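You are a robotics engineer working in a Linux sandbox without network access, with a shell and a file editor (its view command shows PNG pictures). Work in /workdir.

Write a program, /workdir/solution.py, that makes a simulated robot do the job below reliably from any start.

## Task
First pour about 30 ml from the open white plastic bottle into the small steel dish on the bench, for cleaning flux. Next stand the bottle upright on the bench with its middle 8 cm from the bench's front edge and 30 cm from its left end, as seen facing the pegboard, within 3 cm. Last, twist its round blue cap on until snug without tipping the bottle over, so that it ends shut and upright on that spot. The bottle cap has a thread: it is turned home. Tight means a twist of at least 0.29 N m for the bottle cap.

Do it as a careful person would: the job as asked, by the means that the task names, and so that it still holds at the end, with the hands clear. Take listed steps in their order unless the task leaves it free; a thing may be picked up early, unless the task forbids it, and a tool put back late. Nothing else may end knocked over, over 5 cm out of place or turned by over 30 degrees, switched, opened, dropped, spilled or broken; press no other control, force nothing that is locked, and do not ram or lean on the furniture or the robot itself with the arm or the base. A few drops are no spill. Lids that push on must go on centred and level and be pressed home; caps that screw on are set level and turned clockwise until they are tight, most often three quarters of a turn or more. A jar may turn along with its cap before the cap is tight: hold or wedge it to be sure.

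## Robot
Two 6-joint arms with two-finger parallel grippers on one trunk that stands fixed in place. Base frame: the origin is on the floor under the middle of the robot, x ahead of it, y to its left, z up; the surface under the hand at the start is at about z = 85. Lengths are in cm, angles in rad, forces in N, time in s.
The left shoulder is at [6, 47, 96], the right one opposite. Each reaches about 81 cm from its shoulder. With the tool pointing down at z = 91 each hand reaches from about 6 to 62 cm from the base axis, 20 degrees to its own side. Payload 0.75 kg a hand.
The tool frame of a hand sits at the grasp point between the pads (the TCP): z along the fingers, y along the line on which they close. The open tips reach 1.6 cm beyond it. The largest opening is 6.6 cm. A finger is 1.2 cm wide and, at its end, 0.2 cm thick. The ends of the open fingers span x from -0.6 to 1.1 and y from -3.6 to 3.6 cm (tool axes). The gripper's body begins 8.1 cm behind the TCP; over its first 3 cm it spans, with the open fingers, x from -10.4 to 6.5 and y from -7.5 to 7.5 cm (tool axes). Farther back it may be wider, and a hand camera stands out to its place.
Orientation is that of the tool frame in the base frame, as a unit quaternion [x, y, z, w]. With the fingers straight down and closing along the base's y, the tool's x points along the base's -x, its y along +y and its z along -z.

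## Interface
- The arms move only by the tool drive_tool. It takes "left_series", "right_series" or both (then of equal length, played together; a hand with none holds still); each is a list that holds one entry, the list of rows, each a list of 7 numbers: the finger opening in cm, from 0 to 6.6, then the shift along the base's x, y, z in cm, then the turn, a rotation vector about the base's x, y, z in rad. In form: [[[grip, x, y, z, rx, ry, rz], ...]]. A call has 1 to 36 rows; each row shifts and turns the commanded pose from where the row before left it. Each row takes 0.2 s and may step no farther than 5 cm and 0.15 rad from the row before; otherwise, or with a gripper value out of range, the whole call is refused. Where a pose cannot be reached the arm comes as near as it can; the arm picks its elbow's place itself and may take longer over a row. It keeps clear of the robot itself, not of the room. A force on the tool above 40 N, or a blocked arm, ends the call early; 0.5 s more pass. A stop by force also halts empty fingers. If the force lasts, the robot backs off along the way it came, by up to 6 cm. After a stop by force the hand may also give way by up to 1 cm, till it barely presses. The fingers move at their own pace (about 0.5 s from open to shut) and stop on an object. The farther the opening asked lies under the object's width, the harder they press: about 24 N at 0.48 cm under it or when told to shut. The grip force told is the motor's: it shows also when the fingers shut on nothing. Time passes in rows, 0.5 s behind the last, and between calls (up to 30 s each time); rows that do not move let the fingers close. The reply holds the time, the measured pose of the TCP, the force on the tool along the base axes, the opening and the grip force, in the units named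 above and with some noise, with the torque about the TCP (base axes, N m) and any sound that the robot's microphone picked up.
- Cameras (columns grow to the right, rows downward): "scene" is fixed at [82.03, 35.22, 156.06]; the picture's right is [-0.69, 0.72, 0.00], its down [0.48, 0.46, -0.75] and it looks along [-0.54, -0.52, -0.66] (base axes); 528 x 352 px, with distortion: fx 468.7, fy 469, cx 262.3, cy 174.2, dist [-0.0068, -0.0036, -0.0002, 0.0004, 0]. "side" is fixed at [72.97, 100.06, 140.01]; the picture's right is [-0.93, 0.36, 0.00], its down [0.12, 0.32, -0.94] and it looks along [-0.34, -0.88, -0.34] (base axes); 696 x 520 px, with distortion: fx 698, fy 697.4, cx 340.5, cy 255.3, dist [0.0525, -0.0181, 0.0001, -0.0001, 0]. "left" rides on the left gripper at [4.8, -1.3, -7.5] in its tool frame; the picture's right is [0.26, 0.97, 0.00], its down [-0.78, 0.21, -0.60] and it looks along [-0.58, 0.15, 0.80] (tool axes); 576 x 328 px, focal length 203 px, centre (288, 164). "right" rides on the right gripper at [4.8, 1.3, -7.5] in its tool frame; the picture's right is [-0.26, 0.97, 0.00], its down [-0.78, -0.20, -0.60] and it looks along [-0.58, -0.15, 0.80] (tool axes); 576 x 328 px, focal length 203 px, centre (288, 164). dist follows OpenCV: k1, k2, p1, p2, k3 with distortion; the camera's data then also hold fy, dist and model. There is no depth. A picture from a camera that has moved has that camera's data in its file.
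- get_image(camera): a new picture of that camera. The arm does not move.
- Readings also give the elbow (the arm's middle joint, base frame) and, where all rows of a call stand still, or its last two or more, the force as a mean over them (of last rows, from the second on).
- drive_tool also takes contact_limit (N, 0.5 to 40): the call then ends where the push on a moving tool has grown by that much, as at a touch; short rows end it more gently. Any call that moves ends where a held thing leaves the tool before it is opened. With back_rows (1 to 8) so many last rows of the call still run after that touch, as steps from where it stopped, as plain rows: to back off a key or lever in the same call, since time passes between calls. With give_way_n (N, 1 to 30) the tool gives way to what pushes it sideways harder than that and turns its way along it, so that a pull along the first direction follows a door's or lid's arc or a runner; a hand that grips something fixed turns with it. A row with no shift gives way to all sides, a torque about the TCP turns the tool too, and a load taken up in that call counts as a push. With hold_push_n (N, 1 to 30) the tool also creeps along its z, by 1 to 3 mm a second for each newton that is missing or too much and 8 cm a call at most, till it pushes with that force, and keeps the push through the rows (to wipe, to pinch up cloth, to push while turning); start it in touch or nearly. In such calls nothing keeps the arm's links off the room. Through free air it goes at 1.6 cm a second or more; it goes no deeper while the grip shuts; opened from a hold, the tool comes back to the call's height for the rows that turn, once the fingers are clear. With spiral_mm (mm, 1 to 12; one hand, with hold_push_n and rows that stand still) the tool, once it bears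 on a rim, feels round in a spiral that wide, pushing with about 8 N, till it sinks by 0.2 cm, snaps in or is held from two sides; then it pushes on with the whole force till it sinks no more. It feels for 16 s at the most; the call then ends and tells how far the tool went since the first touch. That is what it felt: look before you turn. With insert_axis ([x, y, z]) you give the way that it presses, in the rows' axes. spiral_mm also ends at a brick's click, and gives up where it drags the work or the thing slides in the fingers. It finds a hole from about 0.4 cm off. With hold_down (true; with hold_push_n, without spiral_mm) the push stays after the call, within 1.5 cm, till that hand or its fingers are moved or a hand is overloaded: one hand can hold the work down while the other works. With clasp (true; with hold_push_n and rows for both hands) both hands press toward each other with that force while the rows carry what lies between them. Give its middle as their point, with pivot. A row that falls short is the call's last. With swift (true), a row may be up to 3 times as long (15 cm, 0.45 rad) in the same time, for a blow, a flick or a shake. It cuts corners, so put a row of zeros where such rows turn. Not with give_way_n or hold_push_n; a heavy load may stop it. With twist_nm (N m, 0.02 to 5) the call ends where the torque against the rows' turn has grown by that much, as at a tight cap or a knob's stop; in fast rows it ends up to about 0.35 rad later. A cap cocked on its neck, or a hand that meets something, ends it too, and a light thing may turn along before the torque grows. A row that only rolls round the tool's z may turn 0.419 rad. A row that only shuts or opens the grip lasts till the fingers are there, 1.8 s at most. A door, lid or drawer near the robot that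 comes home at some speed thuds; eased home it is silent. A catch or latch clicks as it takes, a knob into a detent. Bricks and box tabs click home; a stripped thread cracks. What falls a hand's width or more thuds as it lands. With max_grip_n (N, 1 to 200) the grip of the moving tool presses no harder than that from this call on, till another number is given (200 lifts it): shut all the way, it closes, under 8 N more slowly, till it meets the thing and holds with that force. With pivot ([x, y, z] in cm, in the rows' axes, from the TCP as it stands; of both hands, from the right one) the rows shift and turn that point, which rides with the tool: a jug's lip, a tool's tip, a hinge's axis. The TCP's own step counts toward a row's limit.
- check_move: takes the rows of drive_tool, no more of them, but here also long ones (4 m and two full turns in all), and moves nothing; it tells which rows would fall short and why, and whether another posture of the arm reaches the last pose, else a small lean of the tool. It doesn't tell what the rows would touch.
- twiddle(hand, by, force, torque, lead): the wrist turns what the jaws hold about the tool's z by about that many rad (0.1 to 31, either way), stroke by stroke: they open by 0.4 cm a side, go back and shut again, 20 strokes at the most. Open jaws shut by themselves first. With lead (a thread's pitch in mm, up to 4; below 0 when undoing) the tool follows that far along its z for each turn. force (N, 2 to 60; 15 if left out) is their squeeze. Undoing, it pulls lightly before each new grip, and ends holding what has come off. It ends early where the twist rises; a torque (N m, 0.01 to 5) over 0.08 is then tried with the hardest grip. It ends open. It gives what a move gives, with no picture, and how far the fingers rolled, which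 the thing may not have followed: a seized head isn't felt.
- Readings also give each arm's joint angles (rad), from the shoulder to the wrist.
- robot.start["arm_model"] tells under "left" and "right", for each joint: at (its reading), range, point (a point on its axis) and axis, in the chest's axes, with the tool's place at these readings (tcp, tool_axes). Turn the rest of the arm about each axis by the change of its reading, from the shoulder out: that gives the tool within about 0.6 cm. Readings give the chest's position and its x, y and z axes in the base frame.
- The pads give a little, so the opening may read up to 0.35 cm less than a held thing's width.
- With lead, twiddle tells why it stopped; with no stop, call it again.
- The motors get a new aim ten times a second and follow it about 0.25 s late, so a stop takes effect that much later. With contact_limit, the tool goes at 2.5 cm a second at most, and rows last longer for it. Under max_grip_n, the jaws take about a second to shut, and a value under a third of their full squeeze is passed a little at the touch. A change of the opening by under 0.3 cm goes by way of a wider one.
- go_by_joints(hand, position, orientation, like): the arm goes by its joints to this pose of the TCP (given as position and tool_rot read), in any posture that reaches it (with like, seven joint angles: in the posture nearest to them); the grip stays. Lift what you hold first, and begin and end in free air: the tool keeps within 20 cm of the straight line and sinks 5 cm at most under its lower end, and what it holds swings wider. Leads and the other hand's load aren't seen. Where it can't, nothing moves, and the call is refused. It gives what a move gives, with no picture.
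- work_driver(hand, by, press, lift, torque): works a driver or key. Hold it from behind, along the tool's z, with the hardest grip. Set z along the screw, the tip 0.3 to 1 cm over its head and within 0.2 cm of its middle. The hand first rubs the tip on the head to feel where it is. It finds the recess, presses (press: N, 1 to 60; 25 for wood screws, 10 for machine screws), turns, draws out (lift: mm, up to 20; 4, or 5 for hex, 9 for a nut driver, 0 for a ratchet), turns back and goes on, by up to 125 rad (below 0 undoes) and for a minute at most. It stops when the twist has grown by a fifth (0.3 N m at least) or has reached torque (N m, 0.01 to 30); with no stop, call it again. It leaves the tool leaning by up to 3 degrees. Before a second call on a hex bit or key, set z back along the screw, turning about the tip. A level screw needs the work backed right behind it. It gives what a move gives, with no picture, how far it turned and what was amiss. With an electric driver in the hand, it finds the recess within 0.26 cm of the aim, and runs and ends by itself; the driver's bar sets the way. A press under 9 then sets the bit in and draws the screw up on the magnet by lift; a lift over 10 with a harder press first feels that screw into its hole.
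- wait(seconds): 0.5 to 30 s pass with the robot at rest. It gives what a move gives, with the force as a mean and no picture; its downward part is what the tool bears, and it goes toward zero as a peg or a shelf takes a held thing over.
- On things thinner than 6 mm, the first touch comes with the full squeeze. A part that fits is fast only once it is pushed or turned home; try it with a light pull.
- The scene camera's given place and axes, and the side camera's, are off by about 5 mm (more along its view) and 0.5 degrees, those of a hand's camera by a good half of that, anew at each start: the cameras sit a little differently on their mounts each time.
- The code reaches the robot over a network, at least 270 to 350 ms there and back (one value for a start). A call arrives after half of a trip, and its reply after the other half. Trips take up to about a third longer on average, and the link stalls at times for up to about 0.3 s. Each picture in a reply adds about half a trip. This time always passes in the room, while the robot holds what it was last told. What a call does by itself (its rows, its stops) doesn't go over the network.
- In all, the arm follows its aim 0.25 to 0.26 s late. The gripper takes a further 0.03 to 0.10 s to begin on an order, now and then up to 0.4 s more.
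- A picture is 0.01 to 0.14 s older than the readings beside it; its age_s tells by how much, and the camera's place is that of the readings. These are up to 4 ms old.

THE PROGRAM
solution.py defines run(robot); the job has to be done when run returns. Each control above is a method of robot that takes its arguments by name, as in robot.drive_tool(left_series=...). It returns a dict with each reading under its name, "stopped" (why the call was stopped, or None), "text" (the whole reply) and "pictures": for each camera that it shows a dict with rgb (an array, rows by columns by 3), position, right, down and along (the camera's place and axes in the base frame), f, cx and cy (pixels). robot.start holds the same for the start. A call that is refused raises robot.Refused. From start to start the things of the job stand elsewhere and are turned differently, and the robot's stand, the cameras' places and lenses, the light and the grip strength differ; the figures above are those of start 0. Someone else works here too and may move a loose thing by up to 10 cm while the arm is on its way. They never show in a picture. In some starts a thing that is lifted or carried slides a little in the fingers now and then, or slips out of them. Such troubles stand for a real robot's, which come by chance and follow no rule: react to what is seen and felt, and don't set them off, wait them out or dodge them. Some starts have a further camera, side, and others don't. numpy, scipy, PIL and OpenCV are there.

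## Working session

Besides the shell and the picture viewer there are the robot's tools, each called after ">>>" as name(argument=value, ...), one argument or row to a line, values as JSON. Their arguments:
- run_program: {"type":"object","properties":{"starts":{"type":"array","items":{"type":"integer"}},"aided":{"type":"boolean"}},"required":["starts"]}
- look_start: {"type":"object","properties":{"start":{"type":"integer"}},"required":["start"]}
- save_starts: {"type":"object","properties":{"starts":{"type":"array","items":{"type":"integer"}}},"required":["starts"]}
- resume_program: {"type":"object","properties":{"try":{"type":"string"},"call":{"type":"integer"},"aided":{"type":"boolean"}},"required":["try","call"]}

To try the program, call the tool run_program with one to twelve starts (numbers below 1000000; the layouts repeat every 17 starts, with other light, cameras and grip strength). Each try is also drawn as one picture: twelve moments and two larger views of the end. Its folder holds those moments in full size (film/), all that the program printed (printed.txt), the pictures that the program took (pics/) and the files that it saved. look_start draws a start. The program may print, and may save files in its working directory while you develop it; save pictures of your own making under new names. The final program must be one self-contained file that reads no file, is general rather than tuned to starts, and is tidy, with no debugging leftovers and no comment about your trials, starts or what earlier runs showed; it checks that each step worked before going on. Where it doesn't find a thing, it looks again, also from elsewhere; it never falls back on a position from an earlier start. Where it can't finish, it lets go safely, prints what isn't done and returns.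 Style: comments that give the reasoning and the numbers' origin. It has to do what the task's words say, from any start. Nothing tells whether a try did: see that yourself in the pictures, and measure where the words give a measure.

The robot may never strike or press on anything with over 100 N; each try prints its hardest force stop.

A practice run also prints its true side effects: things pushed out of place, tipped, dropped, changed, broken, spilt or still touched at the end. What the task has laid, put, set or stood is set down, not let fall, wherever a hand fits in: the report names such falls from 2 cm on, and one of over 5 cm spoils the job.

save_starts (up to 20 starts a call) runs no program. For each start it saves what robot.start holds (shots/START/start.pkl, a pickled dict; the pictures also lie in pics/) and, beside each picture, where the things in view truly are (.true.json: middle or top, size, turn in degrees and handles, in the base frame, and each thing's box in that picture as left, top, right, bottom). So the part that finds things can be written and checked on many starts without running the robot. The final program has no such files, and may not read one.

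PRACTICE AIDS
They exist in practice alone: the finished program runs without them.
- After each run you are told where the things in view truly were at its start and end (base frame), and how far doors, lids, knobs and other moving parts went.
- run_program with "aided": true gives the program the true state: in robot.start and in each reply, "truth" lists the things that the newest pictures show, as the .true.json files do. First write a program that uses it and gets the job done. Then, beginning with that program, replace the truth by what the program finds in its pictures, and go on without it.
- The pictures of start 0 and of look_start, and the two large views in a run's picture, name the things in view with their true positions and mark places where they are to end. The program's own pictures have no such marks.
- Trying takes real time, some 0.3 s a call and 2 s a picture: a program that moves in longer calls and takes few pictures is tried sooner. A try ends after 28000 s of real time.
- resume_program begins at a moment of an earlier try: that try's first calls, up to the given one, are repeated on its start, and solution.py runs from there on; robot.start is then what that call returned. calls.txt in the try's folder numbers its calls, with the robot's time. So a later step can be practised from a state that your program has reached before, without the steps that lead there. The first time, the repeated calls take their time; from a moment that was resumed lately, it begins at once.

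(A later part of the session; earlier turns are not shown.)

>>> run_program(
  starts=[500,501,502,503,504,505,506,507,508,509,510,511],
)

```text
start 500: the program ran to its end; ended at 427 s after 258 calls; force stops 0; side effects: none; picture: runs/042_start500/film.png
truly, at the start (base frame, cm): alcohol bottle middle [31.0, 5.3, 91.4], turned 117.0 degrees; steel dish middle [41.8, 14.0, 86.6], turned 7.0 degrees; bench left end top [41.0, 5.0, 85.0], turned -90.0 degrees; bottle cap middle [30.0, -15.0, 85.8], turned -90.0 degrees; spare memory chip middle [50.2, -11.5, 85.8], turned -95.0 degrees; windowed chip middle [50.3, -17.2, 85.9], turned -92.0 degrees; flux brush middle [49.2, 12.1, 86.0], turned -86.0 degrees; chip tray middle [52.2, -15.0, 85.4], turned -90.0 degrees; tester socket lever middle [53.5, -26.1, 90.1], turned to 0.0 degrees (shut 0.0, open 85.0); spare memory chip middle [54.2, -11.5, 85.8], turned -86.0 degrees; windowed chip middle [54.1, -17.2, 85.9], turned -87.0 degrees; test key middle [54.2, -32.0, 87.8], slid to -0.0 (shut 0.0, open 0.2); memory chip tester middle [56.7, -29.0, 87.2], turned -90.0 degrees; block battery middle [60.1, -21.4, 85.8], turned -6.0 degrees; cartridge middle [60.9, -2.7, 86.0], turned -85.0 degrees; cartridge middle [60.9, 4.8, 86.0], turned -93.0 degrees
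truly, at the end (base frame, cm): alcohol bottle middle [30.2, -4.5, 91.4], turned 143.0 degrees; steel dish middle [41.8, 14.0, 86.6], turned 7.0 degrees; bench left end top [41.0, 5.0, 85.0], turned -90.0 degrees; bottle cap middle [30.2, -4.5, 97.4], turned 77.0 degrees; tester socket lever middle [53.5, -26.1, 90.1], turned to 0.0 degrees (shut 0.0, open 85.0); test key middle [54.2, -32.0, 87.8], slid to -0.0 (shut 0.0, open 0.2); windowed chip middle [50.3, -17.2, 85.9], turned -92.0 degrees; flux brush middle [49.2, 12.1, 86.0], turned -86.0 degrees; spare memory chip middle [50.2, -11.5, 85.8], turned -95.0 degrees; memory chip tester middle [56.7, -29.0, 87.2], turned -90.0 degrees; chip tray middle [52.2, -15.0, 85.4], turned -90.0 degrees; windowed chip middle [54.1, -17.2, 85.9], turned -87.0 degrees; spare memory chip middle [54.2, -11.5, 85.8], turned -86.0 degrees
truly, parts that move: tester socket lever turns from 0 (shut) to 85 (open) degrees: 0 at the start, 0 to 0 on the way, 0 at the end; test key slides from 0 (shut) to 2 (open) mm: -0 at the start, -0 to -0 on the way, -0 at the end; eraser start key slides from 0 (shut) to 2 (open) mm: -0 at the start, -0 to -0 on the way, -0 at the end; eraser drawer slides from 0 (shut) to 85 (open) mm: 0 at the start, 0 to 0 on the way, 0 at the end
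Starting afresh: the bottle left the left hand
Done: about 28 ml are poured, the bottle stands on its spot, and its cap is tight.

start 501: the program ran to its end; ended at 3358 s after 2009 calls; force stops 0; side effects: none; picture: runs/042_start501/film.png
truly, at the start (base frame, cm): alcohol bottle middle [31.2, 5.2, 91.4], turned -95.0 degrees; steel dish middle [31.4, 14.9, 86.6], turned -29.0 degrees; bench left end top [41.0, 0.0, 85.0], turned -90.0 degrees; bottle cap middle [30.0, -20.0, 85.8], turned -90.0 degrees; spare memory chip middle [50.2, -16.5, 85.8], turned -95.0 degrees; windowed chip middle [50.3, -22.2, 85.9], turned -92.0 degrees; flux brush middle [49.2, 8.4, 86.0], turned -86.0 degrees; chip tray middle [52.2, -20.0, 85.4], turned -90.0 degrees; tester socket lever middle [53.5, -31.1, 90.1], turned to 0.0 degrees (shut 0.0, open 85.0); spare memory chip middle [54.2, -16.5, 85.8], turned -86.0 degrees; windowed chip middle [54.1, -22.2, 85.9], turned -87.0 degrees; test key middle [54.2, -37.0, 87.8], slid to -0.0 (shut 0.0, open 0.2); memory chip tester middle [56.7, -34.0, 87.2], turned -90.0 degrees; block battery middle [60.1, -26.4, 85.8], turned -6.0 degrees; cartridge middle [60.9, -7.7, 86.0], turned -85.0 degrees; block battery middle [62.0, -33.1, 88.8], turned -90.0 degrees
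truly, at the end (base frame, cm): alcohol bottle middle [30.2, 6.6, 91.4], turned -90.0 degrees; steel dish middle [31.4, 14.9, 86.6], turned -29.0 degrees; bench left end top [41.0, 0.0, 85.0], turned -90.0 degrees; bottle cap middle [31.0, -21.0, 85.8], turned -89.0 degrees; tester socket lever middle [53.5, -31.1, 90.1], turned to 0.0 degrees (shut 0.0, open 85.0); windowed chip middle [50.3, -22.2, 85.9], turned -92.0 degrees; test key middle [54.2, -37.0, 87.8], slid to -0.0 (shut 0.0, open 0.2); spare memory chip middle [50.2, -16.5, 85.8], turned -95.0 degrees; chip tray middle [52.2, -20.0, 85.4], turned -90.0 degrees; windowed chip middle [54.1, -22.2, 85.9], turned -87.0 degrees; memory chip tester middle [56.7, -34.0, 87.2], turned -90.0 degrees; spare memory chip middle [54.2, -16.5, 85.8], turned -86.0 degrees; flux brush middle [49.2, 8.4, 86.0], turned -86.0 degrees
truly, parts that move: tester socket lever turns from 0 (shut) to 85 (open) degrees: 0 at the start, 0 to 0 on the way, 0 at the end; test key slides from 0 (shut) to 2 (open) mm: -0 at the start, -0 to -0 on the way, -0 at the end
Starting afresh: the bottle's neck is not to be seen under the cap
Starting afresh: the cap does not go onto the neck
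Starting afresh: the cap does not go onto the neck
Starting afresh: the cap does not go onto the neck
Starting afresh: the cap does not go onto the neck
Starting afresh: the cap does not go onto the neck
Starting afresh: the cap does not go onto the neck
Not done: twisting the cap tight

start 502: the program ran to its end; ended at 435 s after 266 calls; force stops 0; side effects: none; picture: runs/042_start502/film.png
truly, at the start (base frame, cm): alcohol bottle middle [48.5, 5.9, 91.4], turned 82.0 degrees; steel dish middle [32.5, 6.5, 86.6], turned 39.0 degrees; bench left end top [46.0, 0.0, 85.0], turned -90.0 degrees; bottle cap middle [35.0, -20.0, 85.8], turned -90.0 degrees; spare memory chip middle [55.2, -16.5, 85.8], turned -95.0 degrees; windowed chip middle [55.3, -22.2, 85.9], turned -92.0 degrees; chip tray middle [57.2, -20.0, 85.4], turned -90.0 degrees; flux brush middle [57.0, 0.0, 86.0], turned -86.0 degrees; spare memory chip middle [59.2, -16.5, 85.8], turned -86.0 degrees; windowed chip middle [59.1, -22.2, 85.9], turned -87.0 degrees; tester socket lever middle [58.5, -31.0, 90.1], turned to 0.0 degrees (shut 0.0, open 85.0)
truly, at the end (base frame, cm): alcohol bottle middle [35.5, -10.5, 91.4], turned 83.0 degrees; steel dish middle [32.5, 6.5, 86.6], turned 39.0 degrees; bench left end top [46.0, 0.0, 85.0], turned -90.0 degrees; bottle cap middle [35.5, -10.5, 97.4], turned 20.0 degrees; tester socket lever middle [58.5, -31.0, 90.1], turned to 0.0 degrees (shut 0.0, open 85.0); windowed chip middle [55.3, -22.2, 85.9], turned -92.0 degrees; spare memory chip middle [55.2, -16.5, 85.8], turned -95.0 degrees; test key middle [59.2, -37.0, 87.8], slid to -0.0 (shut 0.0, open 0.2); chip tray middle [57.2, -20.0, 85.4], turned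 -90.0 degrees; windowed chip middle [59.1, -22.2, 85.9], turned -87.0 degrees
truly, parts that move: tester socket lever turns from 0 (shut) to 85 (open) degrees: 0 at the start, 0 to 0 on the way, 0 at the end; test key slides from 0 (shut) to 2 (open) mm: -0 at the start, -0 to -0 on the way, -0 at the end; eraser start key slides from 0 (shut) to 2 (open) mm: -0 at the start, -0 to -0 on the way, -0 at the end; eraser drawer slides from 0 (shut) to 85 (open) mm: 0 at the start, 0 to 0 on the way, 0 at the end
Done: about 32 ml are poured, the bottle stands on its spot, and its cap is tight.

start 503: the program ran to its end; ended at 419 s after 260 calls; force stops 0; side effects: none; picture: runs/042_start503/film.png
truly, at the start (base frame, cm): alcohol bottle middle [44.8, -1.0, 91.4], turned -100.0 degrees; steel dish middle [33.4, 5.9, 86.6], turned -134.0 degrees; bench left end top [41.0, 5.0, 85.0], turned -90.0 degrees; bottle cap middle [30.0, -15.0, 85.8], turned -90.0 degrees; windowed chip middle [50.3, -17.2, 85.9], turned -92.0 degrees; tester socket lever middle [53.5, -26.1, 90.1], turned to 0.0 degrees (shut 0.0, open 85.0); spare memory chip middle [50.2, -11.5, 85.8], turned -95.0 degrees; chip tray middle [52.2, -15.0, 85.4], turned -90.0 degrees; windowed chip middle [54.1, -17.2, 85.9], turned -87.0 degrees; spare memory chip middle [54.2, -11.5, 85.8], turned -86.0 degrees; flux brush middle [52.4, 5.0, 86.0], turned -86.0 degrees; test key middle [54.2, -32.0, 87.8], slid to -0.0 (shut 0.0, open 0.2); memory chip tester middle [56.7, -29.0, 87.2], turned -90.0 degrees; block battery middle [60.1, -21.4, 85.8], turned -6.0 degrees; block battery middle [62.0, -28.1, 88.8], turned -90.0 degrees; cartridge middle [60.9, 4.8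, 86.0], turned -93.0 degrees
truly, at the end (base frame, cm): alcohol bottle middle [30.4, -5.5, 91.4], turned -97.0 degrees; steel dish middle [33.4, 5.9, 86.6], turned -134.0 degrees; bench left end top [41.0, 5.0, 85.0], turned -90.0 degrees; bottle cap middle [30.4, -5.5, 97.4], turned 79.0 degrees; tester socket lever middle [53.5, -26.1, 90.1], turned to 0.0 degrees (shut 0.0, open 85.0); windowed chip middle [50.3, -17.2, 85.9], turned -92.0 degrees; spare memory chip middle [50.2, -11.5, 85.8], turned -95.0 degrees; memory chip tester middle [56.7, -29.0, 87.2], turned -90.0 degrees; chip tray middle [52.2, -15.0, 85.4], turned -90.0 degrees; windowed chip middle [54.1, -17.2, 85.9], turned -87.0 degrees; spare memory chip middle [54.2, -11.5, 85.8], turned -86.0 degrees
truly, parts that move: tester socket lever turns from 0 (shut) to 85 (open) degrees: 0 at the start, 0 to 0 on the way, 0 at the end; test key slides from 0 (shut) to 2 (open) mm: -0 at the start, -0 to -0 on the way, -0 at the end; eraser start key slides from 0 (shut) to 2 (open) mm: -0 at the start, -0 to -0 on the way, -0 at the end; eraser timer dial turns from 0 (shut) to 270 (open) degrees: 0 at the start, 0 to 0 on the way, 0 at the end; eraser drawer slides from 0 (shut) to 85 (open) mm: 0 at the start, 0 to 0 on the way, 0 at the end
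Starting afresh: the bottle slides in the left hand
Done: about 29 ml are poured, the bottle stands on its spot, and its cap is tight.

start 504: the program ran to its end; ended at 405 s after 243 calls; force stops 0; side effects: none; picture: runs/042_start504/film.png
truly, at the start (base frame, cm): alcohol bottle middle [41.5, 4.6, 91.4], turned 168.0 degrees; steel dish middle [29.9, 18.0, 86.6], turned -115.0 degrees; bench left end top [41.0, 5.0, 85.0], turned -90.0 degrees; bottle cap middle [30.0, -15.0, 85.8], turned -90.0 degrees; flux brush middle [49.2, 10.8, 86.0], turned -86.0 degrees; spare memory chip middle [50.2, -11.5, 85.8], turned -95.0 degrees; windowed chip middle [50.3, -17.2, 85.9], turned -92.0 degrees; chip tray middle [52.2, -15.0, 85.4], turned -90.0 degrees; spare memory chip middle [54.2, -11.5, 85.8], turned -86.0 degrees; tester socket lever middle [53.5, -26.1, 90.1], turned to 0.0 degrees (shut 0.0, open 85.0); windowed chip middle [54.1, -17.2, 85.9], turned -87.0 degrees; cartridge middle [60.9, 4.8, 86.0], turned -93.0 degrees; test key middle [54.2, -32.0, 87.8], slid to -0.0 (shut 0.0, open 0.2); memory chip tester middle [56.7, -29.0, 87.2], turned -90.0 degrees; block battery middle [60.1, -21.4, 85.8], turned -6.0 degrees; cartridge middle [60.9, -2.7, 86.0], turned -85.0 degrees
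truly, at the end (base frame, cm): alcohol bottle middle [30.1, -4.9, 91.4], turned 171.0 degrees; steel dish middle [29.9, 18.0, 86.6], turned -115.0 degrees; bench left end top [41.0, 5.0, 85.0], turned -90.0 degrees; bottle cap middle [30.1, -4.9, 97.4], turned 79.0 degrees; tester socket lever middle [53.5, -26.1, 90.1], turned to 0.0 degrees (shut 0.0, open 85.0); test key middle [54.2, -32.0, 87.8], slid to -0.0 (shut 0.0, open 0.2); windowed chip middle [50.3, -17.2, 85.9], turned -92.0 degrees; spare memory chip middle [50.2, -11.5, 85.8], turned -95.0 degrees; chip tray middle [52.2, -15.0, 85.4], turned -90.0 degrees; memory chip tester middle [56.7, -29.0, 87.2], turned -90.0 degrees; flux brush middle [49.2, 10.8, 86.0], turned -86.0 degrees; windowed chip middle [54.1, -17.2, 85.9], turned -87.0 degrees
truly, parts that move: tester socket lever turns from 0 (shut) to 85 (open) degrees: 0 at the start, 0 to 0 on the way, 0 at the end; test key slides from 0 (shut) to 2 (open) mm: -0 at the start, -0 to -0 on the way, -0 at the end; eraser start key slides from 0 (shut) to 2 (open) mm: -0 at the start, -0 to -0 on the way, -0 at the end; eraser drawer slides from 0 (shut) to 85 (open) mm: 0 at the start, 0 to 0 on the way, 0 at the end
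Done: about 28 ml are poured, the bottle stands on its spot, and its cap is tight.

start 505: the program ran to its end; ended at 391 s after 245 calls; force stops 0; side effects: none; picture: runs/042_start505/film.png
truly, at the start (base frame, cm): alcohol bottle middle [42.9, -9.6, 91.4], turned -93.0 degrees; steel dish middle [31.8, 4.2, 86.6], turned 174.0 degrees; bench left end top [41.0, 5.0, 85.0], turned -90.0 degrees; bottle cap middle [30.0, -15.0, 85.8], turned -90.0 degrees; tester socket lever middle [53.5, -26.1, 90.1], turned to 0.0 degrees (shut 0.0, open 85.0); windowed chip middle [50.3, -17.2, 85.9], turned -92.0 degrees; flux brush middle [49.2, -0.1, 86.0], turned -86.0 degrees; test key middle [54.2, -32.0, 87.8], slid to -0.0 (shut 0.0, open 0.2); spare memory chip middle [50.2, -11.5, 85.8], turned -95.0 degrees; chip tray middle [52.2, -15.0, 85.4], turned -90.0 degrees; windowed chip middle [54.1, -17.2, 85.9], turned -87.0 degrees; memory chip tester middle [56.7, -29.0, 87.2], turned -90.0 degrees; spare memory chip middle [54.2, -11.5, 85.8], turned -86.0 degrees; block battery middle [62.0, -28.1, 88.8], turned -90.0 degrees; block battery middle [60.1, -21.4, 85.8], turned -6.0 degrees; cartridge middle [60.9, 4.8, 86.0], turned -93.0 degrees
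truly, at the end (base frame, cm): alcohol bottle middle [29.5, -4.3, 91.4], turned -88.0 degrees; steel dish middle [31.8, 4.2, 86.6], turned 174.0 degrees; bench left end top [41.0, 5.0, 85.0], turned -90.0 degrees; bottle cap middle [29.5, -4.3, 97.4], turned 68.0 degrees; tester socket lever middle [53.5, -26.1, 90.1], turned to 0.0 degrees (shut 0.0, open 85.0); test key middle [54.2, -32.0, 87.8], slid to -0.0 (shut 0.0, open 0.2); windowed chip middle [50.3, -17.2, 85.9], turned -92.0 degrees; spare memory chip middle [50.2, -11.5, 85.8], turned -95.0 degrees; chip tray middle [52.2, -15.0, 85.4], turned -90.0 degrees; memory chip tester middle [56.7, -29.0, 87.2], turned -90.0 degrees; windowed chip middle [54.1, -17.2, 85.9], turned -87.0 degrees
truly, parts that move: tester socket lever turns from 0 (shut) to 85 (open) degrees: 0 at the start, 0 to 0 on the way, 0 at the end; test key slides from 0 (shut) to 2 (open) mm: -0 at the start, -0 to -0 on the way, -0 at the end; eraser timer dial turns from 0 (shut) to 270 (open) degrees: 0 at the start, 0 to 0 on the way, 0 at the end; eraser drawer slides from 0 (shut) to 85 (open) mm: 0 at the start, 0 to 0 on the way, 0 at the end
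Done: about 29 ml are poured, the bottle stands on its spot, and its cap is tight.

start 506: the program ran to its end; ended at 410 s after 243 calls; force stops 0; side effects: none; picture: runs/042_start506/film.png
truly, at the start (base frame, cm): alcohol bottle middle [41.3, 13.8, 91.4], turned -39.0 degrees; steel dish middle [29.0, 16.1, 86.6], turned -92.0 degrees; bench left end top [41.0, 10.0, 85.0], turned -90.0 degrees; bottle cap middle [30.0, -10.0, 85.8], turned -90.0 degrees; spare memory chip middle [50.2, -6.5, 85.8], turned -95.0 degrees; windowed chip middle [50.3, -12.2, 85.9], turned -92.0 degrees; chip tray middle [52.2, -10.0, 85.4], turned -90.0 degrees; spare memory chip middle [54.2, -6.5, 85.8], turned -86.0 degrees; windowed chip middle [54.1, -12.2, 85.9], turned -87.0 degrees; flux brush middle [49.2, 13.1, 86.0], turned -86.0 degrees; test key middle [54.2, -27.0, 87.8], slid to -0.0 (shut 0.0, open 0.2); memory chip tester middle [56.8, -24.0, 87.2], turned -90.0 degrees; block battery middle [60.2, -16.4, 85.8], turned -6.0 degrees; cartridge middle [60.9, 2.3, 86.0], turned -85.0 degrees; block battery middle [62.0, -23.0, 88.8], turned -90.0 degrees; cartridge middle [60.9, 9.8, 86.0], turned -93.0 degrees
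truly, at the end (base frame, cm): alcohol bottle middle [30.2, 0.4, 91.4], turned -70.0 degrees; steel dish middle [29.0, 16.1, 86.6], turned -92.0 degrees; bench left end top [41.0, 10.0, 85.0], turned -90.0 degrees; bottle cap middle [30.2, 0.4, 97.4], turned 99.0 degrees; tester socket lever middle [53.5, -21.0, 90.1], turned to 0.0 degrees (shut 0.0, open 85.0); test key middle [54.2, -27.0, 87.8], slid to -0.0 (shut 0.0, open 0.2); flux brush middle [49.2, 13.1, 86.0], turned -86.0 degrees; windowed chip middle [50.3, -12.2, 85.9], turned -92.0 degrees; memory chip tester middle [56.8, -24.0, 87.2], turned -90.0 degrees; windowed chip middle [54.1, -12.2, 85.9], turned -87.0 degrees; chip tray middle [52.2, -10.0, 85.4], turned -90.0 degrees; spare memory chip middle [50.2, -6.5, 85.8], turned -95.0 degrees
truly, parts that move: test key slides from 0 (shut) to 2 (open) mm: -0 at the start, -0 to -0 on the way, -0 at the end; eraser start key slides from 0 (shut) to 2 (open) mm: -0 at the start, -0 to -0 on the way, -0 at the end; eraser drawer slides from 0 (shut) to 85 (open) mm: 0 at the start, 0 to 0 on the way, 0 at the end; tester socket lever turns from 0 (shut) to 85 (open) degrees: 0 at the start, 0 to 0 on the way, 0 at the end
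Done: about 31 ml are poured, the bottle stands on its spot, and its cap is tight.

start 507: the program ran to its end; ended at 391 s after 242 calls; force stops 0; side effects: none; picture: runs/042_start507/film.png
truly, at the start (base frame, cm): alcohol bottle middle [40.4, 8.2, 91.4], turned -100.0 degrees; steel dish middle [37.6, 23.3, 86.6], turned -161.0 degrees; bench left end top [41.0, 10.0, 85.0], turned -90.0 degrees; bottle cap middle [30.0, -10.0, 85.8], turned -90.0 degrees; flux brush middle [49.2, 19.0, 86.0], turned -86.0 degrees; spare memory chip middle [50.2, -6.5, 85.8], turned -95.0 degrees; windowed chip middle [50.3, -12.2, 85.9], turned -92.0 degrees; chip tray middle [52.2, -10.0, 85.4], turned -90.0 degrees; spare memory chip middle [54.2, -6.5, 85.8], turned -86.0 degrees; windowed chip middle [54.1, -12.2, 85.9], turned -87.0 degrees; test key middle [54.2, -27.0, 87.8], slid to -0.0 (shut 0.0, open 0.2); cartridge middle [60.9, 2.3, 86.0], turned -85.0 degrees; cartridge middle [60.9, 9.8, 86.0], turned -93.0 degrees; block battery middle [60.1, -16.4, 85.8], turned -6.0 degrees; memory chip tester middle [56.7, -24.0, 87.2], turned -90.0 degrees; block battery middle [62.0, -23.1, 88.8], turned -90.0 degrees
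truly, at the end (base frame, cm): alcohol bottle middle [30.0, -0.5, 91.4], turned -99.0 degrees; steel dish middle [37.6, 23.3, 86.6], turned -161.0 degrees; bench left end top [41.0, 10.0, 85.0], turned -90.0 degrees; bottle cap middle [30.0, -0.5, 97.4], turned 68.0 degrees; tester socket lever middle [53.5, -21.1, 90.1], turned to 0.0 degrees (shut 0.0, open 85.0); test key middle [54.2, -27.0, 87.8], slid to -0.0 (shut 0.0, open 0.2); flux brush middle [49.2, 19.0, 86.0], turned -86.0 degrees; windowed chip middle [50.3, -12.2, 85.9], turned -92.0 degrees; memory chip tester middle [56.7, -24.0, 87.2], turned -90.0 degrees; windowed chip middle [54.1, -12.2, 85.9], turned -87.0 degrees; chip tray middle [52.2, -10.0, 85.4], turned -90.0 degrees; spare memory chip middle [50.2, -6.5, 85.8], turned -95.0 degrees
truly, parts that move: test key slides from 0 (shut) to 2 (open) mm: -0 at the start, -0 to -0 on the way, -0 at the end; tester socket lever turns from 0 (shut) to 85 (open) degrees: 0 at the start, 0 to 0 on the way, 0 at the end; eraser start key slides from 0 (shut) to 2 (open) mm: -0 at the start, -0 to -0 on the way, -0 at the end; eraser drawer slides from 0 (shut) to 85 (open) mm: 0 at the start, 0 to 0 on the way, 0 at the end; eraser timer dial turns from 0 (shut) to 270 (open) degrees: 0 at the start, 0 to 0 on the way, 0 at the end
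Done: about 30 ml are poured, the bottle stands on its spot, and its cap is tight.

start 508: the program ran to its end; ended at 479 s after 284 calls; force stops 0; side effects: none; picture: runs/042_start508/film.png
truly, at the start (base frame, cm): alcohol bottle middle [32.3, 2.8, 91.4], turned 25.0 degrees; steel dish middle [30.5, 18.2, 86.6], turned 81.0 degrees; bench left end top [41.0, 5.0, 85.0], turned -90.0 degrees; bottle cap middle [30.0, -15.0, 85.8], turned -90.0 degrees; flux brush middle [49.2, 7.9, 86.0], turned -86.0 degrees; spare memory chip middle [50.2, -11.5, 85.8], turned -95.0 degrees; windowed chip middle [50.3, -17.2, 85.9], turned -92.0 degrees; chip tray middle [52.2, -15.0, 85.4], turned -90.0 degrees; tester socket lever middle [53.5, -26.1, 90.1], turned to 0.0 degrees (shut 0.0, open 85.0); spare memory chip middle [54.2, -11.5, 85.8], turned -86.0 degrees; windowed chip middle [54.1, -17.2, 85.9], turned -87.0 degrees; cartridge middle [60.9, 4.8, 86.0], turned -93.0 degrees; test key middle [54.2, -32.0, 87.8], slid to -0.0 (shut 0.0, open 0.2); memory chip tester middle [56.7, -29.0, 87.2], turned -90.0 degrees; block battery middle [60.1, -21.4, 85.8], turned -6.0 degrees; cartridge middle [60.9, -2.7, 86.0], turned -85.0 degrees
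truly, at the end (base frame, cm): alcohol bottle middle [30.1, -5.1, 91.4], turned 26.0 degrees; steel dish middle [30.5, 18.2, 86.6], turned 81.0 degrees; bench left end top [41.0, 5.0, 85.0], turned -90.0 degrees; bottle cap middle [30.1, -5.1, 97.4], turned 170.0 degrees; tester socket lever middle [53.5, -26.1, 90.1], turned to 0.0 degrees (shut 0.0, open 85.0); test key middle [54.2, -32.0, 87.8], slid to -0.0 (shut 0.0, open 0.2); windowed chip middle [50.3, -17.2, 85.9], turned -92.0 degrees; spare memory chip middle [50.2, -11.5, 85.8], turned -95.0 degrees; memory chip tester middle [56.7, -29.0, 87.2], turned -90.0 degrees; chip tray middle [52.2, -15.0, 85.4], turned -90.0 degrees; windowed chip middle [54.1, -17.2, 85.9], turned -87.0 degrees; flux brush middle [49.2, 7.9, 86.0], turned -86.0 degrees; spare memory chip middle [54.2, -11.5, 85.8], turned -86.0 degrees
truly, parts that move: tester socket lever turns from 0 (shut) to 85 (open) degrees: 0 at the start, 0 to 0 on the way, 0 at the end; test key slides from 0 (shut) to 2 (open) mm: -0 at the start, -0 to -0 on the way, -0 at the end
Done: about 32 ml are poured, the bottle stands on its spot, and its cap is tight.

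start 509: the program ran to its end; ended at 414 s after 258 calls; force stops 0; side effects: none; picture: runs/042_start509/film.png
truly, at the start (base frame, cm): alcohol bottle middle [41.8, 9.1, 91.4], turned -78.0 degrees; steel dish middle [29.5, 22.1, 86.6], turned 128.0 degrees; bench left end top [41.0, 10.0, 85.0], turned -90.0 degrees; bottle cap middle [30.0, -10.0, 85.8], turned -90.0 degrees; spare memory chip middle [50.2, -6.5, 85.8], turned -95.0 degrees; windowed chip middle [50.3, -12.2, 85.9], turned -92.0 degrees; flux brush middle [49.2, 16.4, 86.0], turned -86.0 degrees; chip tray middle [52.2, -10.0, 85.4], turned -90.0 degrees; tester socket lever middle [53.5, -21.0, 90.1], turned to 0.0 degrees (shut 0.0, open 85.0); spare memory chip middle [54.2, -6.5, 85.8], turned -86.0 degrees; windowed chip middle [54.1, -12.2, 85.9], turned -87.0 degrees; test key middle [54.2, -27.0, 87.8], slid to -0.0 (shut 0.0, open 0.2); memory chip tester middle [56.8, -24.0, 87.2], turned -90.0 degrees; block battery middle [60.2, -16.4, 85.8], turned -6.0 degrees; cartridge middle [60.9, 2.3, 86.0], turned -85.0 degrees; cartridge middle [60.9, 9.8, 86.0], turned -93.0 degrees
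truly, at the end (base frame, cm): alcohol bottle middle [29.4, -1.1, 91.4], turned -80.0 degrees; steel dish middle [29.5, 22.1, 86.6], turned 129.0 degrees; bench left end top [41.0, 10.0, 85.0], turned -90.0 degrees; bottle cap middle [29.4, -1.1, 97.4], turned 84.0 degrees; tester socket lever middle [53.5, -21.0, 90.1], turned to 0.0 degrees (shut 0.0, open 85.0); test key middle [54.2, -27.0, 87.8], slid to -0.0 (shut 0.0, open 0.2); flux brush middle [49.2, 16.4, 86.0], turned -86.0 degrees; windowed chip middle [50.3, -12.2, 85.9], turned -92.0 degrees; memory chip tester middle [56.8, -24.0, 87.2], turned -90.0 degrees; chip tray middle [52.2, -10.0, 85.4], turned -90.0 degrees; windowed chip middle [54.1, -12.2, 85.9], turned -87.0 degrees; spare memory chip middle [50.2, -6.5, 85.8], turned -95.0 degrees
truly, parts that move: tester socket lever turns from 0 (shut) to 85 (open) degrees: 0 at the start, 0 to 0 on the way, 0 at the end; test key slides from 0 (shut) to 2 (open) mm: -0 at the start, -0 to -0 on the way, -0 at the end; eraser start key slides from 0 (shut) to 2 (open) mm: -0 at the start, -0 to -0 on the way, -0 at the end; eraser drawer slides from 0 (shut) to 85 (open) mm: 0 at the start, 0 to 0 on the way, 0 at the end
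Done: about 34 ml are poured, the bottle stands on its spot, and its cap is tight.

start 510: the program ran to its end; ended at 521 s after 334 calls; force stops 0; side effects: none; picture: runs/042_start510/film.png
truly, at the start (base frame, cm): alcohol bottle middle [48.3, -4.0, 91.4], turned 78.0 degrees; steel dish middle [37.6, 10.8, 86.6], turned -155.0 degrees; bench left end top [46.0, 0.0, 85.0], turned -90.0 degrees; bottle cap middle [35.0, -20.0, 85.8], turned -90.0 degrees; spare memory chip middle [55.2, -16.5, 85.8], turned -95.0 degrees; windowed chip middle [55.3, -22.2, 85.9], turned -92.0 degrees; chip tray middle [57.2, -20.0, 85.4], turned -90.0 degrees; flux brush middle [54.2, -3.2, 86.0], turned -86.0 degrees; tester socket lever middle [58.5, -31.0, 90.1], turned to 0.0 degrees (shut 0.0, open 85.0); spare memory chip middle [59.2, -16.5, 85.8], turned -86.0 degrees; windowed chip middle [59.1, -22.2, 85.9], turned -87.0 degrees; test key middle [59.2, -37.0, 87.8], slid to -0.0 (shut 0.0, open 0.2); memory chip tester middle [61.8, -34.0, 87.2], turned -90.0 degrees; block battery middle [65.2, -26.4, 85.8], turned -6.0 degrees; cartridge middle [65.9, -7.7, 86.0], turned -85.0 degrees; block battery middle [67.0, -33.0, 88.8], turned -90.0 degrees
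truly, at the end (base frame, cm): alcohol bottle middle [35.1, -10.0, 91.4], turned 83.0 degrees; steel dish middle [37.6, 10.8, 86.6], turned -155.0 degrees; bench left end top [46.0, 0.0, 85.0], turned -90.0 degrees; bottle cap middle [35.1, -10.0, 97.4], turned 73.0 degrees; tester socket lever middle [58.5, -31.0, 90.1], turned to 0.0 degrees (shut 0.0, open 85.0); windowed chip middle [55.3, -22.2, 85.9], turned -92.0 degrees; spare memory chip middle [55.2, -16.5, 85.8], turned -95.0 degrees; test key middle [59.2, -37.0, 87.8], slid to -0.0 (shut 0.0, open 0.2); chip tray middle [57.2, -20.0, 85.4], turned -90.0 degrees
truly, parts that move: tester socket lever turns from 0 (shut) to 85 (open) degrees: 0 at the start, 0 to 0 on the way, 0 at the end; test key slides from 0 (shut) to 2 (open) mm: -0 at the start, -0 to -0 on the way, -0 at the end; eraser start key slides from 0 (shut) to 2 (open) mm: -0 at the start, -0 to -0 on the way, -0 at the end; eraser drawer slides from 0 (shut) to 85 (open) mm: 0 at the start, 0 to 0 on the way, 0 at the end
Starting afresh: the bottle slides in the left hand
Done: about 34 ml are poured, the bottle stands on its spot, and its cap is tight.

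start 511: the program ran to its end; ended at 395 s after 244 calls; force stops 0; side effects: none; picture: runs/042_start511/film.png
truly, at the start (base frame, cm): alcohol bottle middle [41.1, 3.0, 91.4], turned -84.0 degrees; steel dish middle [42.1, 20.4, 86.6], turned 90.0 degrees; bench left end top [46.0, 5.0, 85.0], turned -90.0 degrees; bottle cap middle [35.0, -15.0, 85.8], turned -90.0 degrees; spare memory chip middle [55.2, -11.5, 85.8], turned -95.0 degrees; flux brush middle [54.2, 14.0, 86.0], turned -86.0 degrees; windowed chip middle [55.3, -17.2, 85.9], turned -92.0 degrees; chip tray middle [57.2, -15.0, 85.4], turned -90.0 degrees; spare memory chip middle [59.2, -11.5, 85.8], turned -86.0 degrees; tester socket lever middle [58.5, -26.1, 90.1], turned to 0.0 degrees (shut 0.0, open 85.0); windowed chip middle [59.1, -17.2, 85.9], turned -87.0 degrees; test key middle [59.2, -32.0, 87.8], slid to -0.0 (shut 0.0, open 0.2)
truly, at the end (base frame, cm): alcohol bottle middle [36.0, -5.0, 91.4], turned -84.0 degrees; steel dish middle [42.1, 20.4, 86.6], turned 90.0 degrees; bench left end top [46.0, 5.0, 85.0], turned -90.0 degrees; bottle cap middle [36.0, -5.0, 97.4], turned 76.0 degrees; tester socket lever middle [58.5, -26.1, 90.1], turned to 0.0 degrees (shut 0.0, open 85.0); windowed chip middle [55.3, -17.2, 85.9], turned -92.0 degrees; test key middle [59.2, -32.0, 87.8], slid to -0.0 (shut 0.0, open 0.2); flux brush middle [54.2, 14.0, 86.0], turned -86.0 degrees
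truly, parts that move: tester socket lever turns from 0 (shut) to 85 (open) degrees: 0 at the start, 0 to 0 on the way, 0 at the end; test key slides from 0 (shut) to 2 (open) mm: -0 at the start, -0 to -0 on the way, -0 at the end
Done: about 33 ml are poured, the bottle stands on its spot, and its cap is tight.
```

View /workdir/runs/042_start501/film.png

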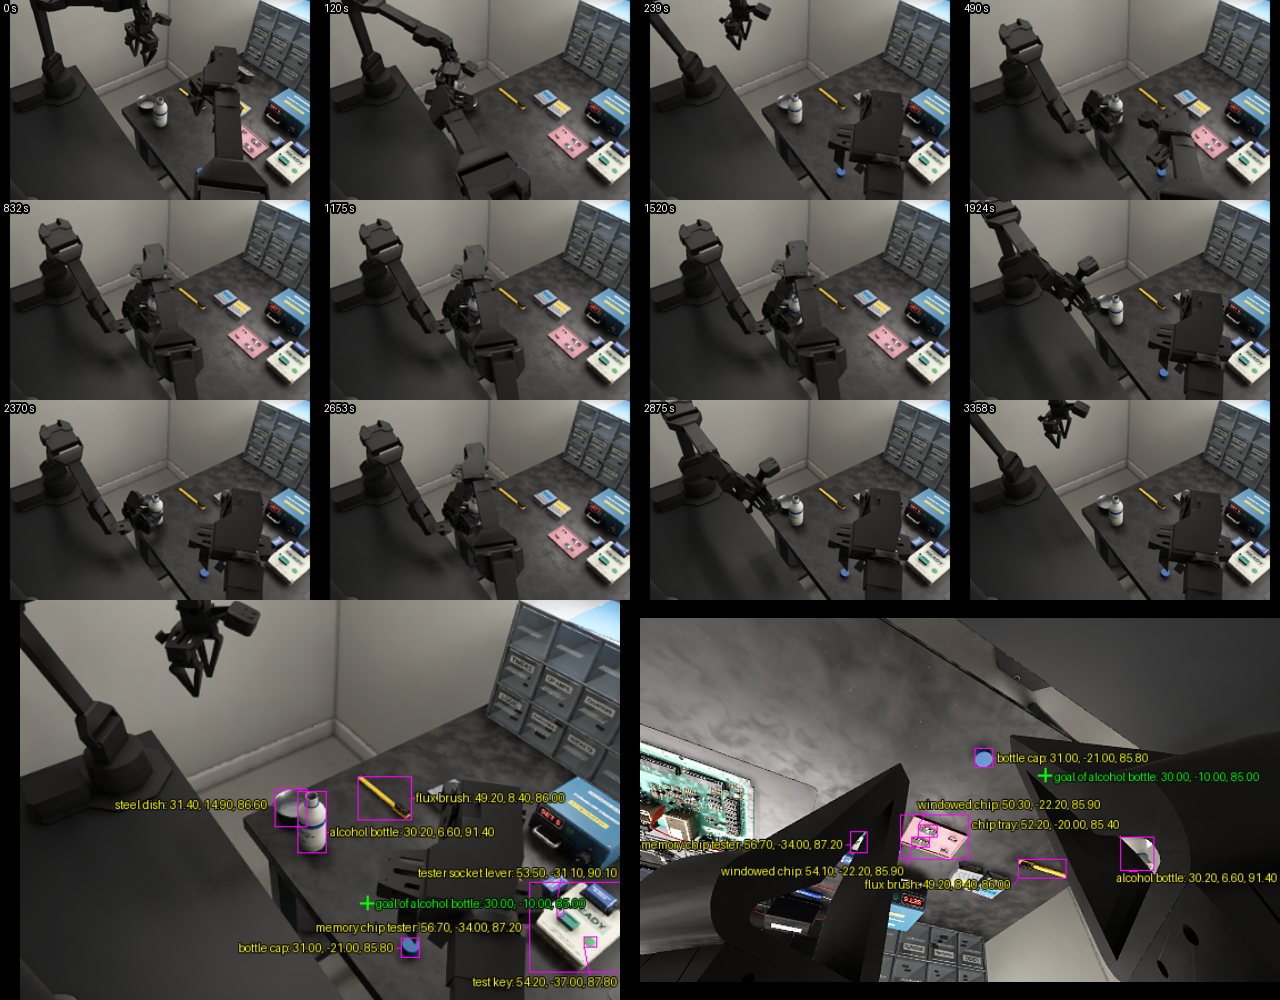

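```bash
cd /workdir/runs/042_start501 && ls; ls pics | head -80; ls pics | wc -l; head -c 9000 calls.txt
```

```text
calls.txt
film
film.png
pics
printed.txt
solution.py
000_left.json
000_left.png
000_right.json
000_right.png
000_scene.json
000_scene.png
000_side.json
000_side.png
003_left.json
003_left.png
007_right.json
007_right.png
008_scene.json
008_scene.png
009_side.json
009_side.png
016_left.json
016_left.png
017_scene.json
017_scene.png
020_left.json
020_left.png
024_left.json
024_left.png
027_left.json
027_left.png
032_left.json
032_left.png
034_left.json
034_left.png
037_left.json
037_left.png
039_left.json
039_left.png
041_left.json
041_left.png
055_left.json
055_left.png
059_right.json
059_right.png
065_left.json
065_left.png
066_right.json
066_right.png
069_left.json
069_left.png
070_right.json
070_right.png
072_right.json
072_right.png
073_right.json
073_right.png
074_right.json
074_right.png
077_left.json
077_left.png
079_right.json
079_right.png
082_left.json
082_left.png
083_right.json
083_right.png
087_left.json
087_left.png
088_right.json
088_right.png
091_left.json
091_left.png
092_right.json
092_right.png
096_left.json
096_left.png
097_right.json
097_right.png
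1009_right.json
1009_right.png
100_left.json
100_left.png
101_right.json
101_right.png
618
1 1.6 s drive_tool
2 2.7 s drive_tool
3 3.1 s get_image
4 5.0 s drive_tool
5 6.1 s drive_tool
6 6.5 s get_image
7 7.1 s get_image
8 7.8 s get_image
9 39.2 s drive_tool
10 40.4 s drive_tool
11 43.7 s drive_tool
12 44.8 s drive_tool
13 45.2 s get_image
14 47.2 s get_image
15 50.0 s drive_tool
16 51.1 s drive_tool
17 51.5 s get_image
18 54.4 s drive_tool
19 56.6 s drive_tool
20 57.0 s get_image
21 60.0 s drive_tool
22 60.4 s get_image
23 63.3 s drive_tool
24 65.4 s drive_tool
25 67.0 s drive_tool
26 67.4 s get_image
27 68.9 s drive_tool
28 69.2 s get_image
29 70.8 s drive_tool
30 71.3 s get_image
31 72.9 s drive_tool
32 73.3 s get_image
33 74.9 s drive_tool
34 75.2 s get_image
35 77.7 s drive_tool
36 79.4 s drive_tool
37 81.1 s drive_tool
38 82.8 s drive_tool
39 84.3 s drive_tool
40 86.1 s drive_tool
41 87.6 s drive_tool
42 89.3 s drive_tool
43 91.0 s drive_tool
44 92.7 s drive_tool
45 93.1 s get_image
46 99.9 s drive_tool
47 101.0 s drive_tool
48 101.5 s get_image
49 107.6 s drive_tool
50 113.7 s drive_tool
51 114.8 s drive_tool
52 115.2 s get_image
53 115.8 s get_image
54 118.2 s drive_tool
55 119.2 s drive_tool
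56 119.6 s get_image
57 120.3 s get_image
58 121.6 s get_image
59 122.1 s get_image
60 122.8 s get_image
61 125.3 s drive_tool
62 126.4 s drive_tool
63 126.8 s get_image
64 127.4 s get_image
65 128.9 s drive_tool
66 130.0 s drive_tool
67 130.4 s get_image
68 131.0 s get_image
69 132.6 s drive_tool
70 133.7 s drive_tool
71 134.2 s get_image
72 134.8 s get_image
73 136.3 s drive_tool
74 137.3 s drive_tool
75 137.7 s get_image
76 138.4 s get_image
77 139.9 s drive_tool
78 141.0 s drive_tool
79 141.4 s get_image
80 142.0 s get_image
81 143.5 s drive_tool
82 144.5 s drive_tool
83 144.9 s get_image
84 145.5 s get_image
85 147.0 s drive_tool
86 148.1 s drive_tool
87 148.4 s get_image
88 149.1 s get_image
89 150.6 s drive_tool
90 151.6 s drive_tool
91 152.1 s get_image
92 152.7 s get_image
93 154.2 s drive_tool
94 155.3 s drive_tool
95 155.7 s get_image
96 156.4 s get_image
97 157.9 s drive_tool
98 159.0 s drive_tool
99 159.4 s get_image
100 160.1 s get_image
101 161.6 s drive_tool
102 162.7 s drive_tool
103 163.2 s get_image
104 163.9 s get_image
105 165.2 s drive_tool
106 166.3 s drive_tool
107 166.8 s get_image
108 167.3 s get_image
109 168.6 s drive_tool
110 169.8 s drive_tool
111 170.2 s get_image
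112 170.9 s get_image
113 173.8 s drive_tool
114 176.2 s wait
115 176.6 s get_image
116 177.2 s get_image
117 177.8 s get_image
118 183.3 s drive_tool
119 184.4 s drive_tool
120 190.3 s drive_tool
121 193.8 s drive_tool
122 197.0 s drive_tool
123 198.1 s drive_tool
124 198.6 s get_image
125 202.6 s drive_tool
126 203.7 s drive_tool
127 205.8 s drive_tool
128 207.6 s drive_tool
129 209.3 s drive_tool
130 210.9 s drive_tool
131 212.4 s drive_tool
132 214.2 s drive_tool
133 214.5 s get_image
134 216.3 s drive_tool
135 218.4 s drive_tool
136 219.6 s drive_tool
137 220.7 s drive_tool
138 221.9 s drive_tool
139 223.1 s drive_tool
140 224.1 s drive_tool
141 225.4 s drive_tool
142 226.9 s drive_tool
143 227.3 s get_image
144 230.9 s drive_tool
145 234.3 s drive_tool
146 237.8 s drive_tool
147 238.9 s drive_tool
148 239.3 s get_image
149 243.8 s drive_tool
150 244.9 s drive_tool
151 245.2 s get_image
152 247.4 s get_image
153 250.7 s drive_tool
154 251.8 s drive_tool
155 252.2 s get_image
156 254.8 s drive_tool
157 257.0 s drive_tool
158 257.4 s get_image
159 260.4 s drive_tool
160 260.8 s get_image
161 263.2 s drive_tool
162 263.6 s get_image
163 265.0 s drive_tool
164 268.0 s drive_tool
165 269.0 s drive_tool
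166 269.4 s get_image
167 272.3 s drive_tool
168 273.3 s drive_tool
169 273.7 s get_image
170 278.9 s drive_tool
171 280.0 s drive_tool
172 280.4 s get_image
173 282.6 s drive_tool
174 284.8 s drive_tool
175 285.2 s get_image
176 286.7 s drive_tool
177 287.8 s drive_tool
178 288.9 s drive_tool
179 290.0 s drive_tool
180 291.1 s drive_tool
181 292.2 s drive_tool
182 293.3 s drive_tool
183 294.4 s drive_tool
184 296.5 s drive_tool
185 298.6 s drive_tool
186 300.7 s drive_tool
187 301.1 s get_image
188 302.9 s drive_tool
189 303.3 s get_image
190 304.9 s drive_tool
191 305.3 s get_image
192 306.9 s drive_tool
193 307.2 s get_image
194 310.4 s drive_tool
195 314.0 s drive_tool
196 315.1 s drive_tool
197 315.5 s get_image
198 318.8 s drive_tool
199 320.9 s drive_tool
200 323.2 s drive_tool
201 325.4 s drive_tool
202 325.8 s get_image
203 328.3 s drive_tool
204 330.5 s drive_tool
205 332.7 s drive_tool
206 334.8 s drive_tool
207 336.9 s drive_tool
208 339.1 s drive_tool
209 340.2 s drive_tool
210 341.3 s drive_tool
211 341.7 s get_image
212 343.5 s drive_tool
213 345.7 s drive_tool
214 347.9 s drive_tool
215 350.0 s drive_tool
216 352.0 s drive_tool
217 354.1 s drive_tool
218 355.4 s drive_tool
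219 356.5 s drive_tool
220 357.6 s drive_tool
221 358.0 s get_image
222 359.8 s drive_tool
223 361.9 s drive_tool
224 364.0 s drive_tool
225 366.1 s drive_tool
226 368.2 s drive_tool
227 370.4 s drive_tool
228 371.5 s drive_tool
229 372.6 s drive_tool
230 373.8 s drive_tool
231 374.2 s get_image
232 377.3 s drive_tool
233 379.4 s drive_tool
234 381.5 s drive_tool
235 383.7 s drive_tool
236 385.8 s drive_tool
237 388.1 s drive_tool
238 389.2 s drive_tool
239 390.4 s drive_tool
240 390.9 s get_image
241 392.8 s drive_tool
242 394.8 s drive_tool
243 396.9 s drive_tool
244 399.0 s drive_tool
245 401.1 s drive_tool
246 403.3 s drive_tool
247 405.4 s drive_tool
248 406.6 s drive_tool
249 407.7 s drive_tool
250 408.8 s drive_tool
251 409.9 s drive_tool
252 411.0 s drive_tool
253 411.5 s get_image
254 413.2 s drive_tool
255 417.4 s drive_tool
256 418.5 s drive_tool
257 422.0 s drive_tool
258 424.1 s drive_tool
259 425.2 s drive_tool
260 426.3 s drive_tool
261 427.4 s drive_tool
262 428.5 s drive_tool
263 429.5 s drive_tool
264 430.6 s drive_tool
265 432.0 s drive_tool
266 435.5 s drive_tool
267 442.7 s drive_tool
268 443.8 s drive_tool
269 445.3 s drive_tool
270 448.0 s drive_tool
271 449.8 s drive_tool
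272 455.9 s drive_tool
273 457.0 s drive_tool
274 457.5 s get_image
275 461.9 s drive_tool
276 463.0 s drive_tool
277 463.4 s get_image
278 465.0 s get_image
279 468.1 s drive_tool
280 469.3 s drive_tool
281 469.7 s get_image
282 472.4 s drive_tool
283 474.5 s drive_tool
284 474.9 s get_image
285 477.8 s drive_tool
286 478.1 s get_image
287 480.3 s drive_tool
288 480.7 s get_image
289 482.1 s drive_tool
290 485.0 s drive_tool
291 486.2 s drive_tool
292 486.5 s get_image
293 489.1 s drive_tool
294 490.2 s drive_tool
295 490.7 s get_image
296 496.2 s drive_tool
297 497.2 s drive_tool
298 497.6 s get_image
299 499.8 s drive_tool
300 501.9 s drive_tool
301 502.3 s get_image
302 503.8 s drive_tool
303 504.9 s drive_tool
304 506.0 s drive_tool
305 507.1 s drive_tool
306 508.2 s drive_tool
307 509.3 s drive_tool
308 510.4 s drive_tool
309 511.5 s drive_tool
310 512.6 s drive_tool
311 514.8 s drive_tool
312 517.0 s drive_tool
313 517.4 s get_image
314 519.8 s drive_tool
315 521.7 s drive_tool
316 522.1 s get_image
317 523.6 s drive_tool
318 524.0 s get_image
319 525.5 s drive_tool
320 525.8 s get_image
321 529.0 s drive_tool
322 532.6 s drive_tool
323 533.8 s drive_tool
324 534.2 s get_image
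325 537.6 s drive_tool
326 539.6 s drive_tool
327 541.8 s drive_tool
328 543.9 s drive_tool
329 546.0 s drive_tool
330 548.1 s drive_tool
331 548.6 s get_image
332 550.8 s drive_tool
333 553.0 s drive_tool
334 555.2 s drive_tool
335 557.3 s drive_tool
336 559.4 s drive_tool
337 561.7 s drive_tool
338 562.8 s drive_tool
339 564.0 s drive_tool
340 564.4 s get_image
341 566.2 s drive_tool
342 568.3 s drive_tool
343 570.4 s drive_tool
344 572.5 s drive_tool
345 574.6 s drive_tool
346 576.8 s drive_tool
347 579.3 s drive_tool
348 580.4 s drive_tool
349 581.5 s drive_tool
350 582.6 s drive_tool
351 583.6 s drive_tool
352 584.7 s drive_tool
353 585.1 s get_image
354 586.9 s drive_tool
355 589.0 s drive_tool
356 591.1 s drive_tool
357 593.2 s drive_tool
358 595.5 s drive_tool
359 597.5 s drive_tool
360 598.7 s drive_tool
361 599.8 s drive_tool
362 601.0 s drive_tool
363 601.4 s get_image
364 603.2 s drive_tool
365 605.3 s drive_tool
366 607.4 s drive_tool
367 609.5 s drive_tool
368 611.9 s drive_tool
369 613.9 s drive_tool
370 615.0 s drive_tool
371 616.1 s drive_tool
372 616.5 s get_image
373 618.3 s drive_tool
374 620.4 s drive_tool
375 622.5 s drive_tool
376 624.6 s drive_tool
377 626.7 s drive_tool
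378 628.7 s drive_tool
379 629.8 s drive_tool
380 631.0 s drive_tool
381 632.1 s drive_tool
382 633.3 s drive_tool
383 633.7 s get_image
384 635.6 s drive_tool
385 637.9 s drive_tool
386 640.0 s drive_tool
387 642.2 s drive_tool
388 644.2 s drive_tool
389 646.7 s drive_tool
390 648.1 s drive_tool
391 649.2 s drive_tool
392 650.3 s drive_tool
393 650.6 s get_image
394 652.4 s drive_tool
395 654.5 s drive_tool
396 656.6 s drive_tool
397 658.7 s drive_tool
398 660.8 s drive_tool
399 662.9 s drive_tool
400 664.0 s drive_tool
401 665.3 s drive_tool
402 666.4 s drive_tool
403 666.8 s get_image
```

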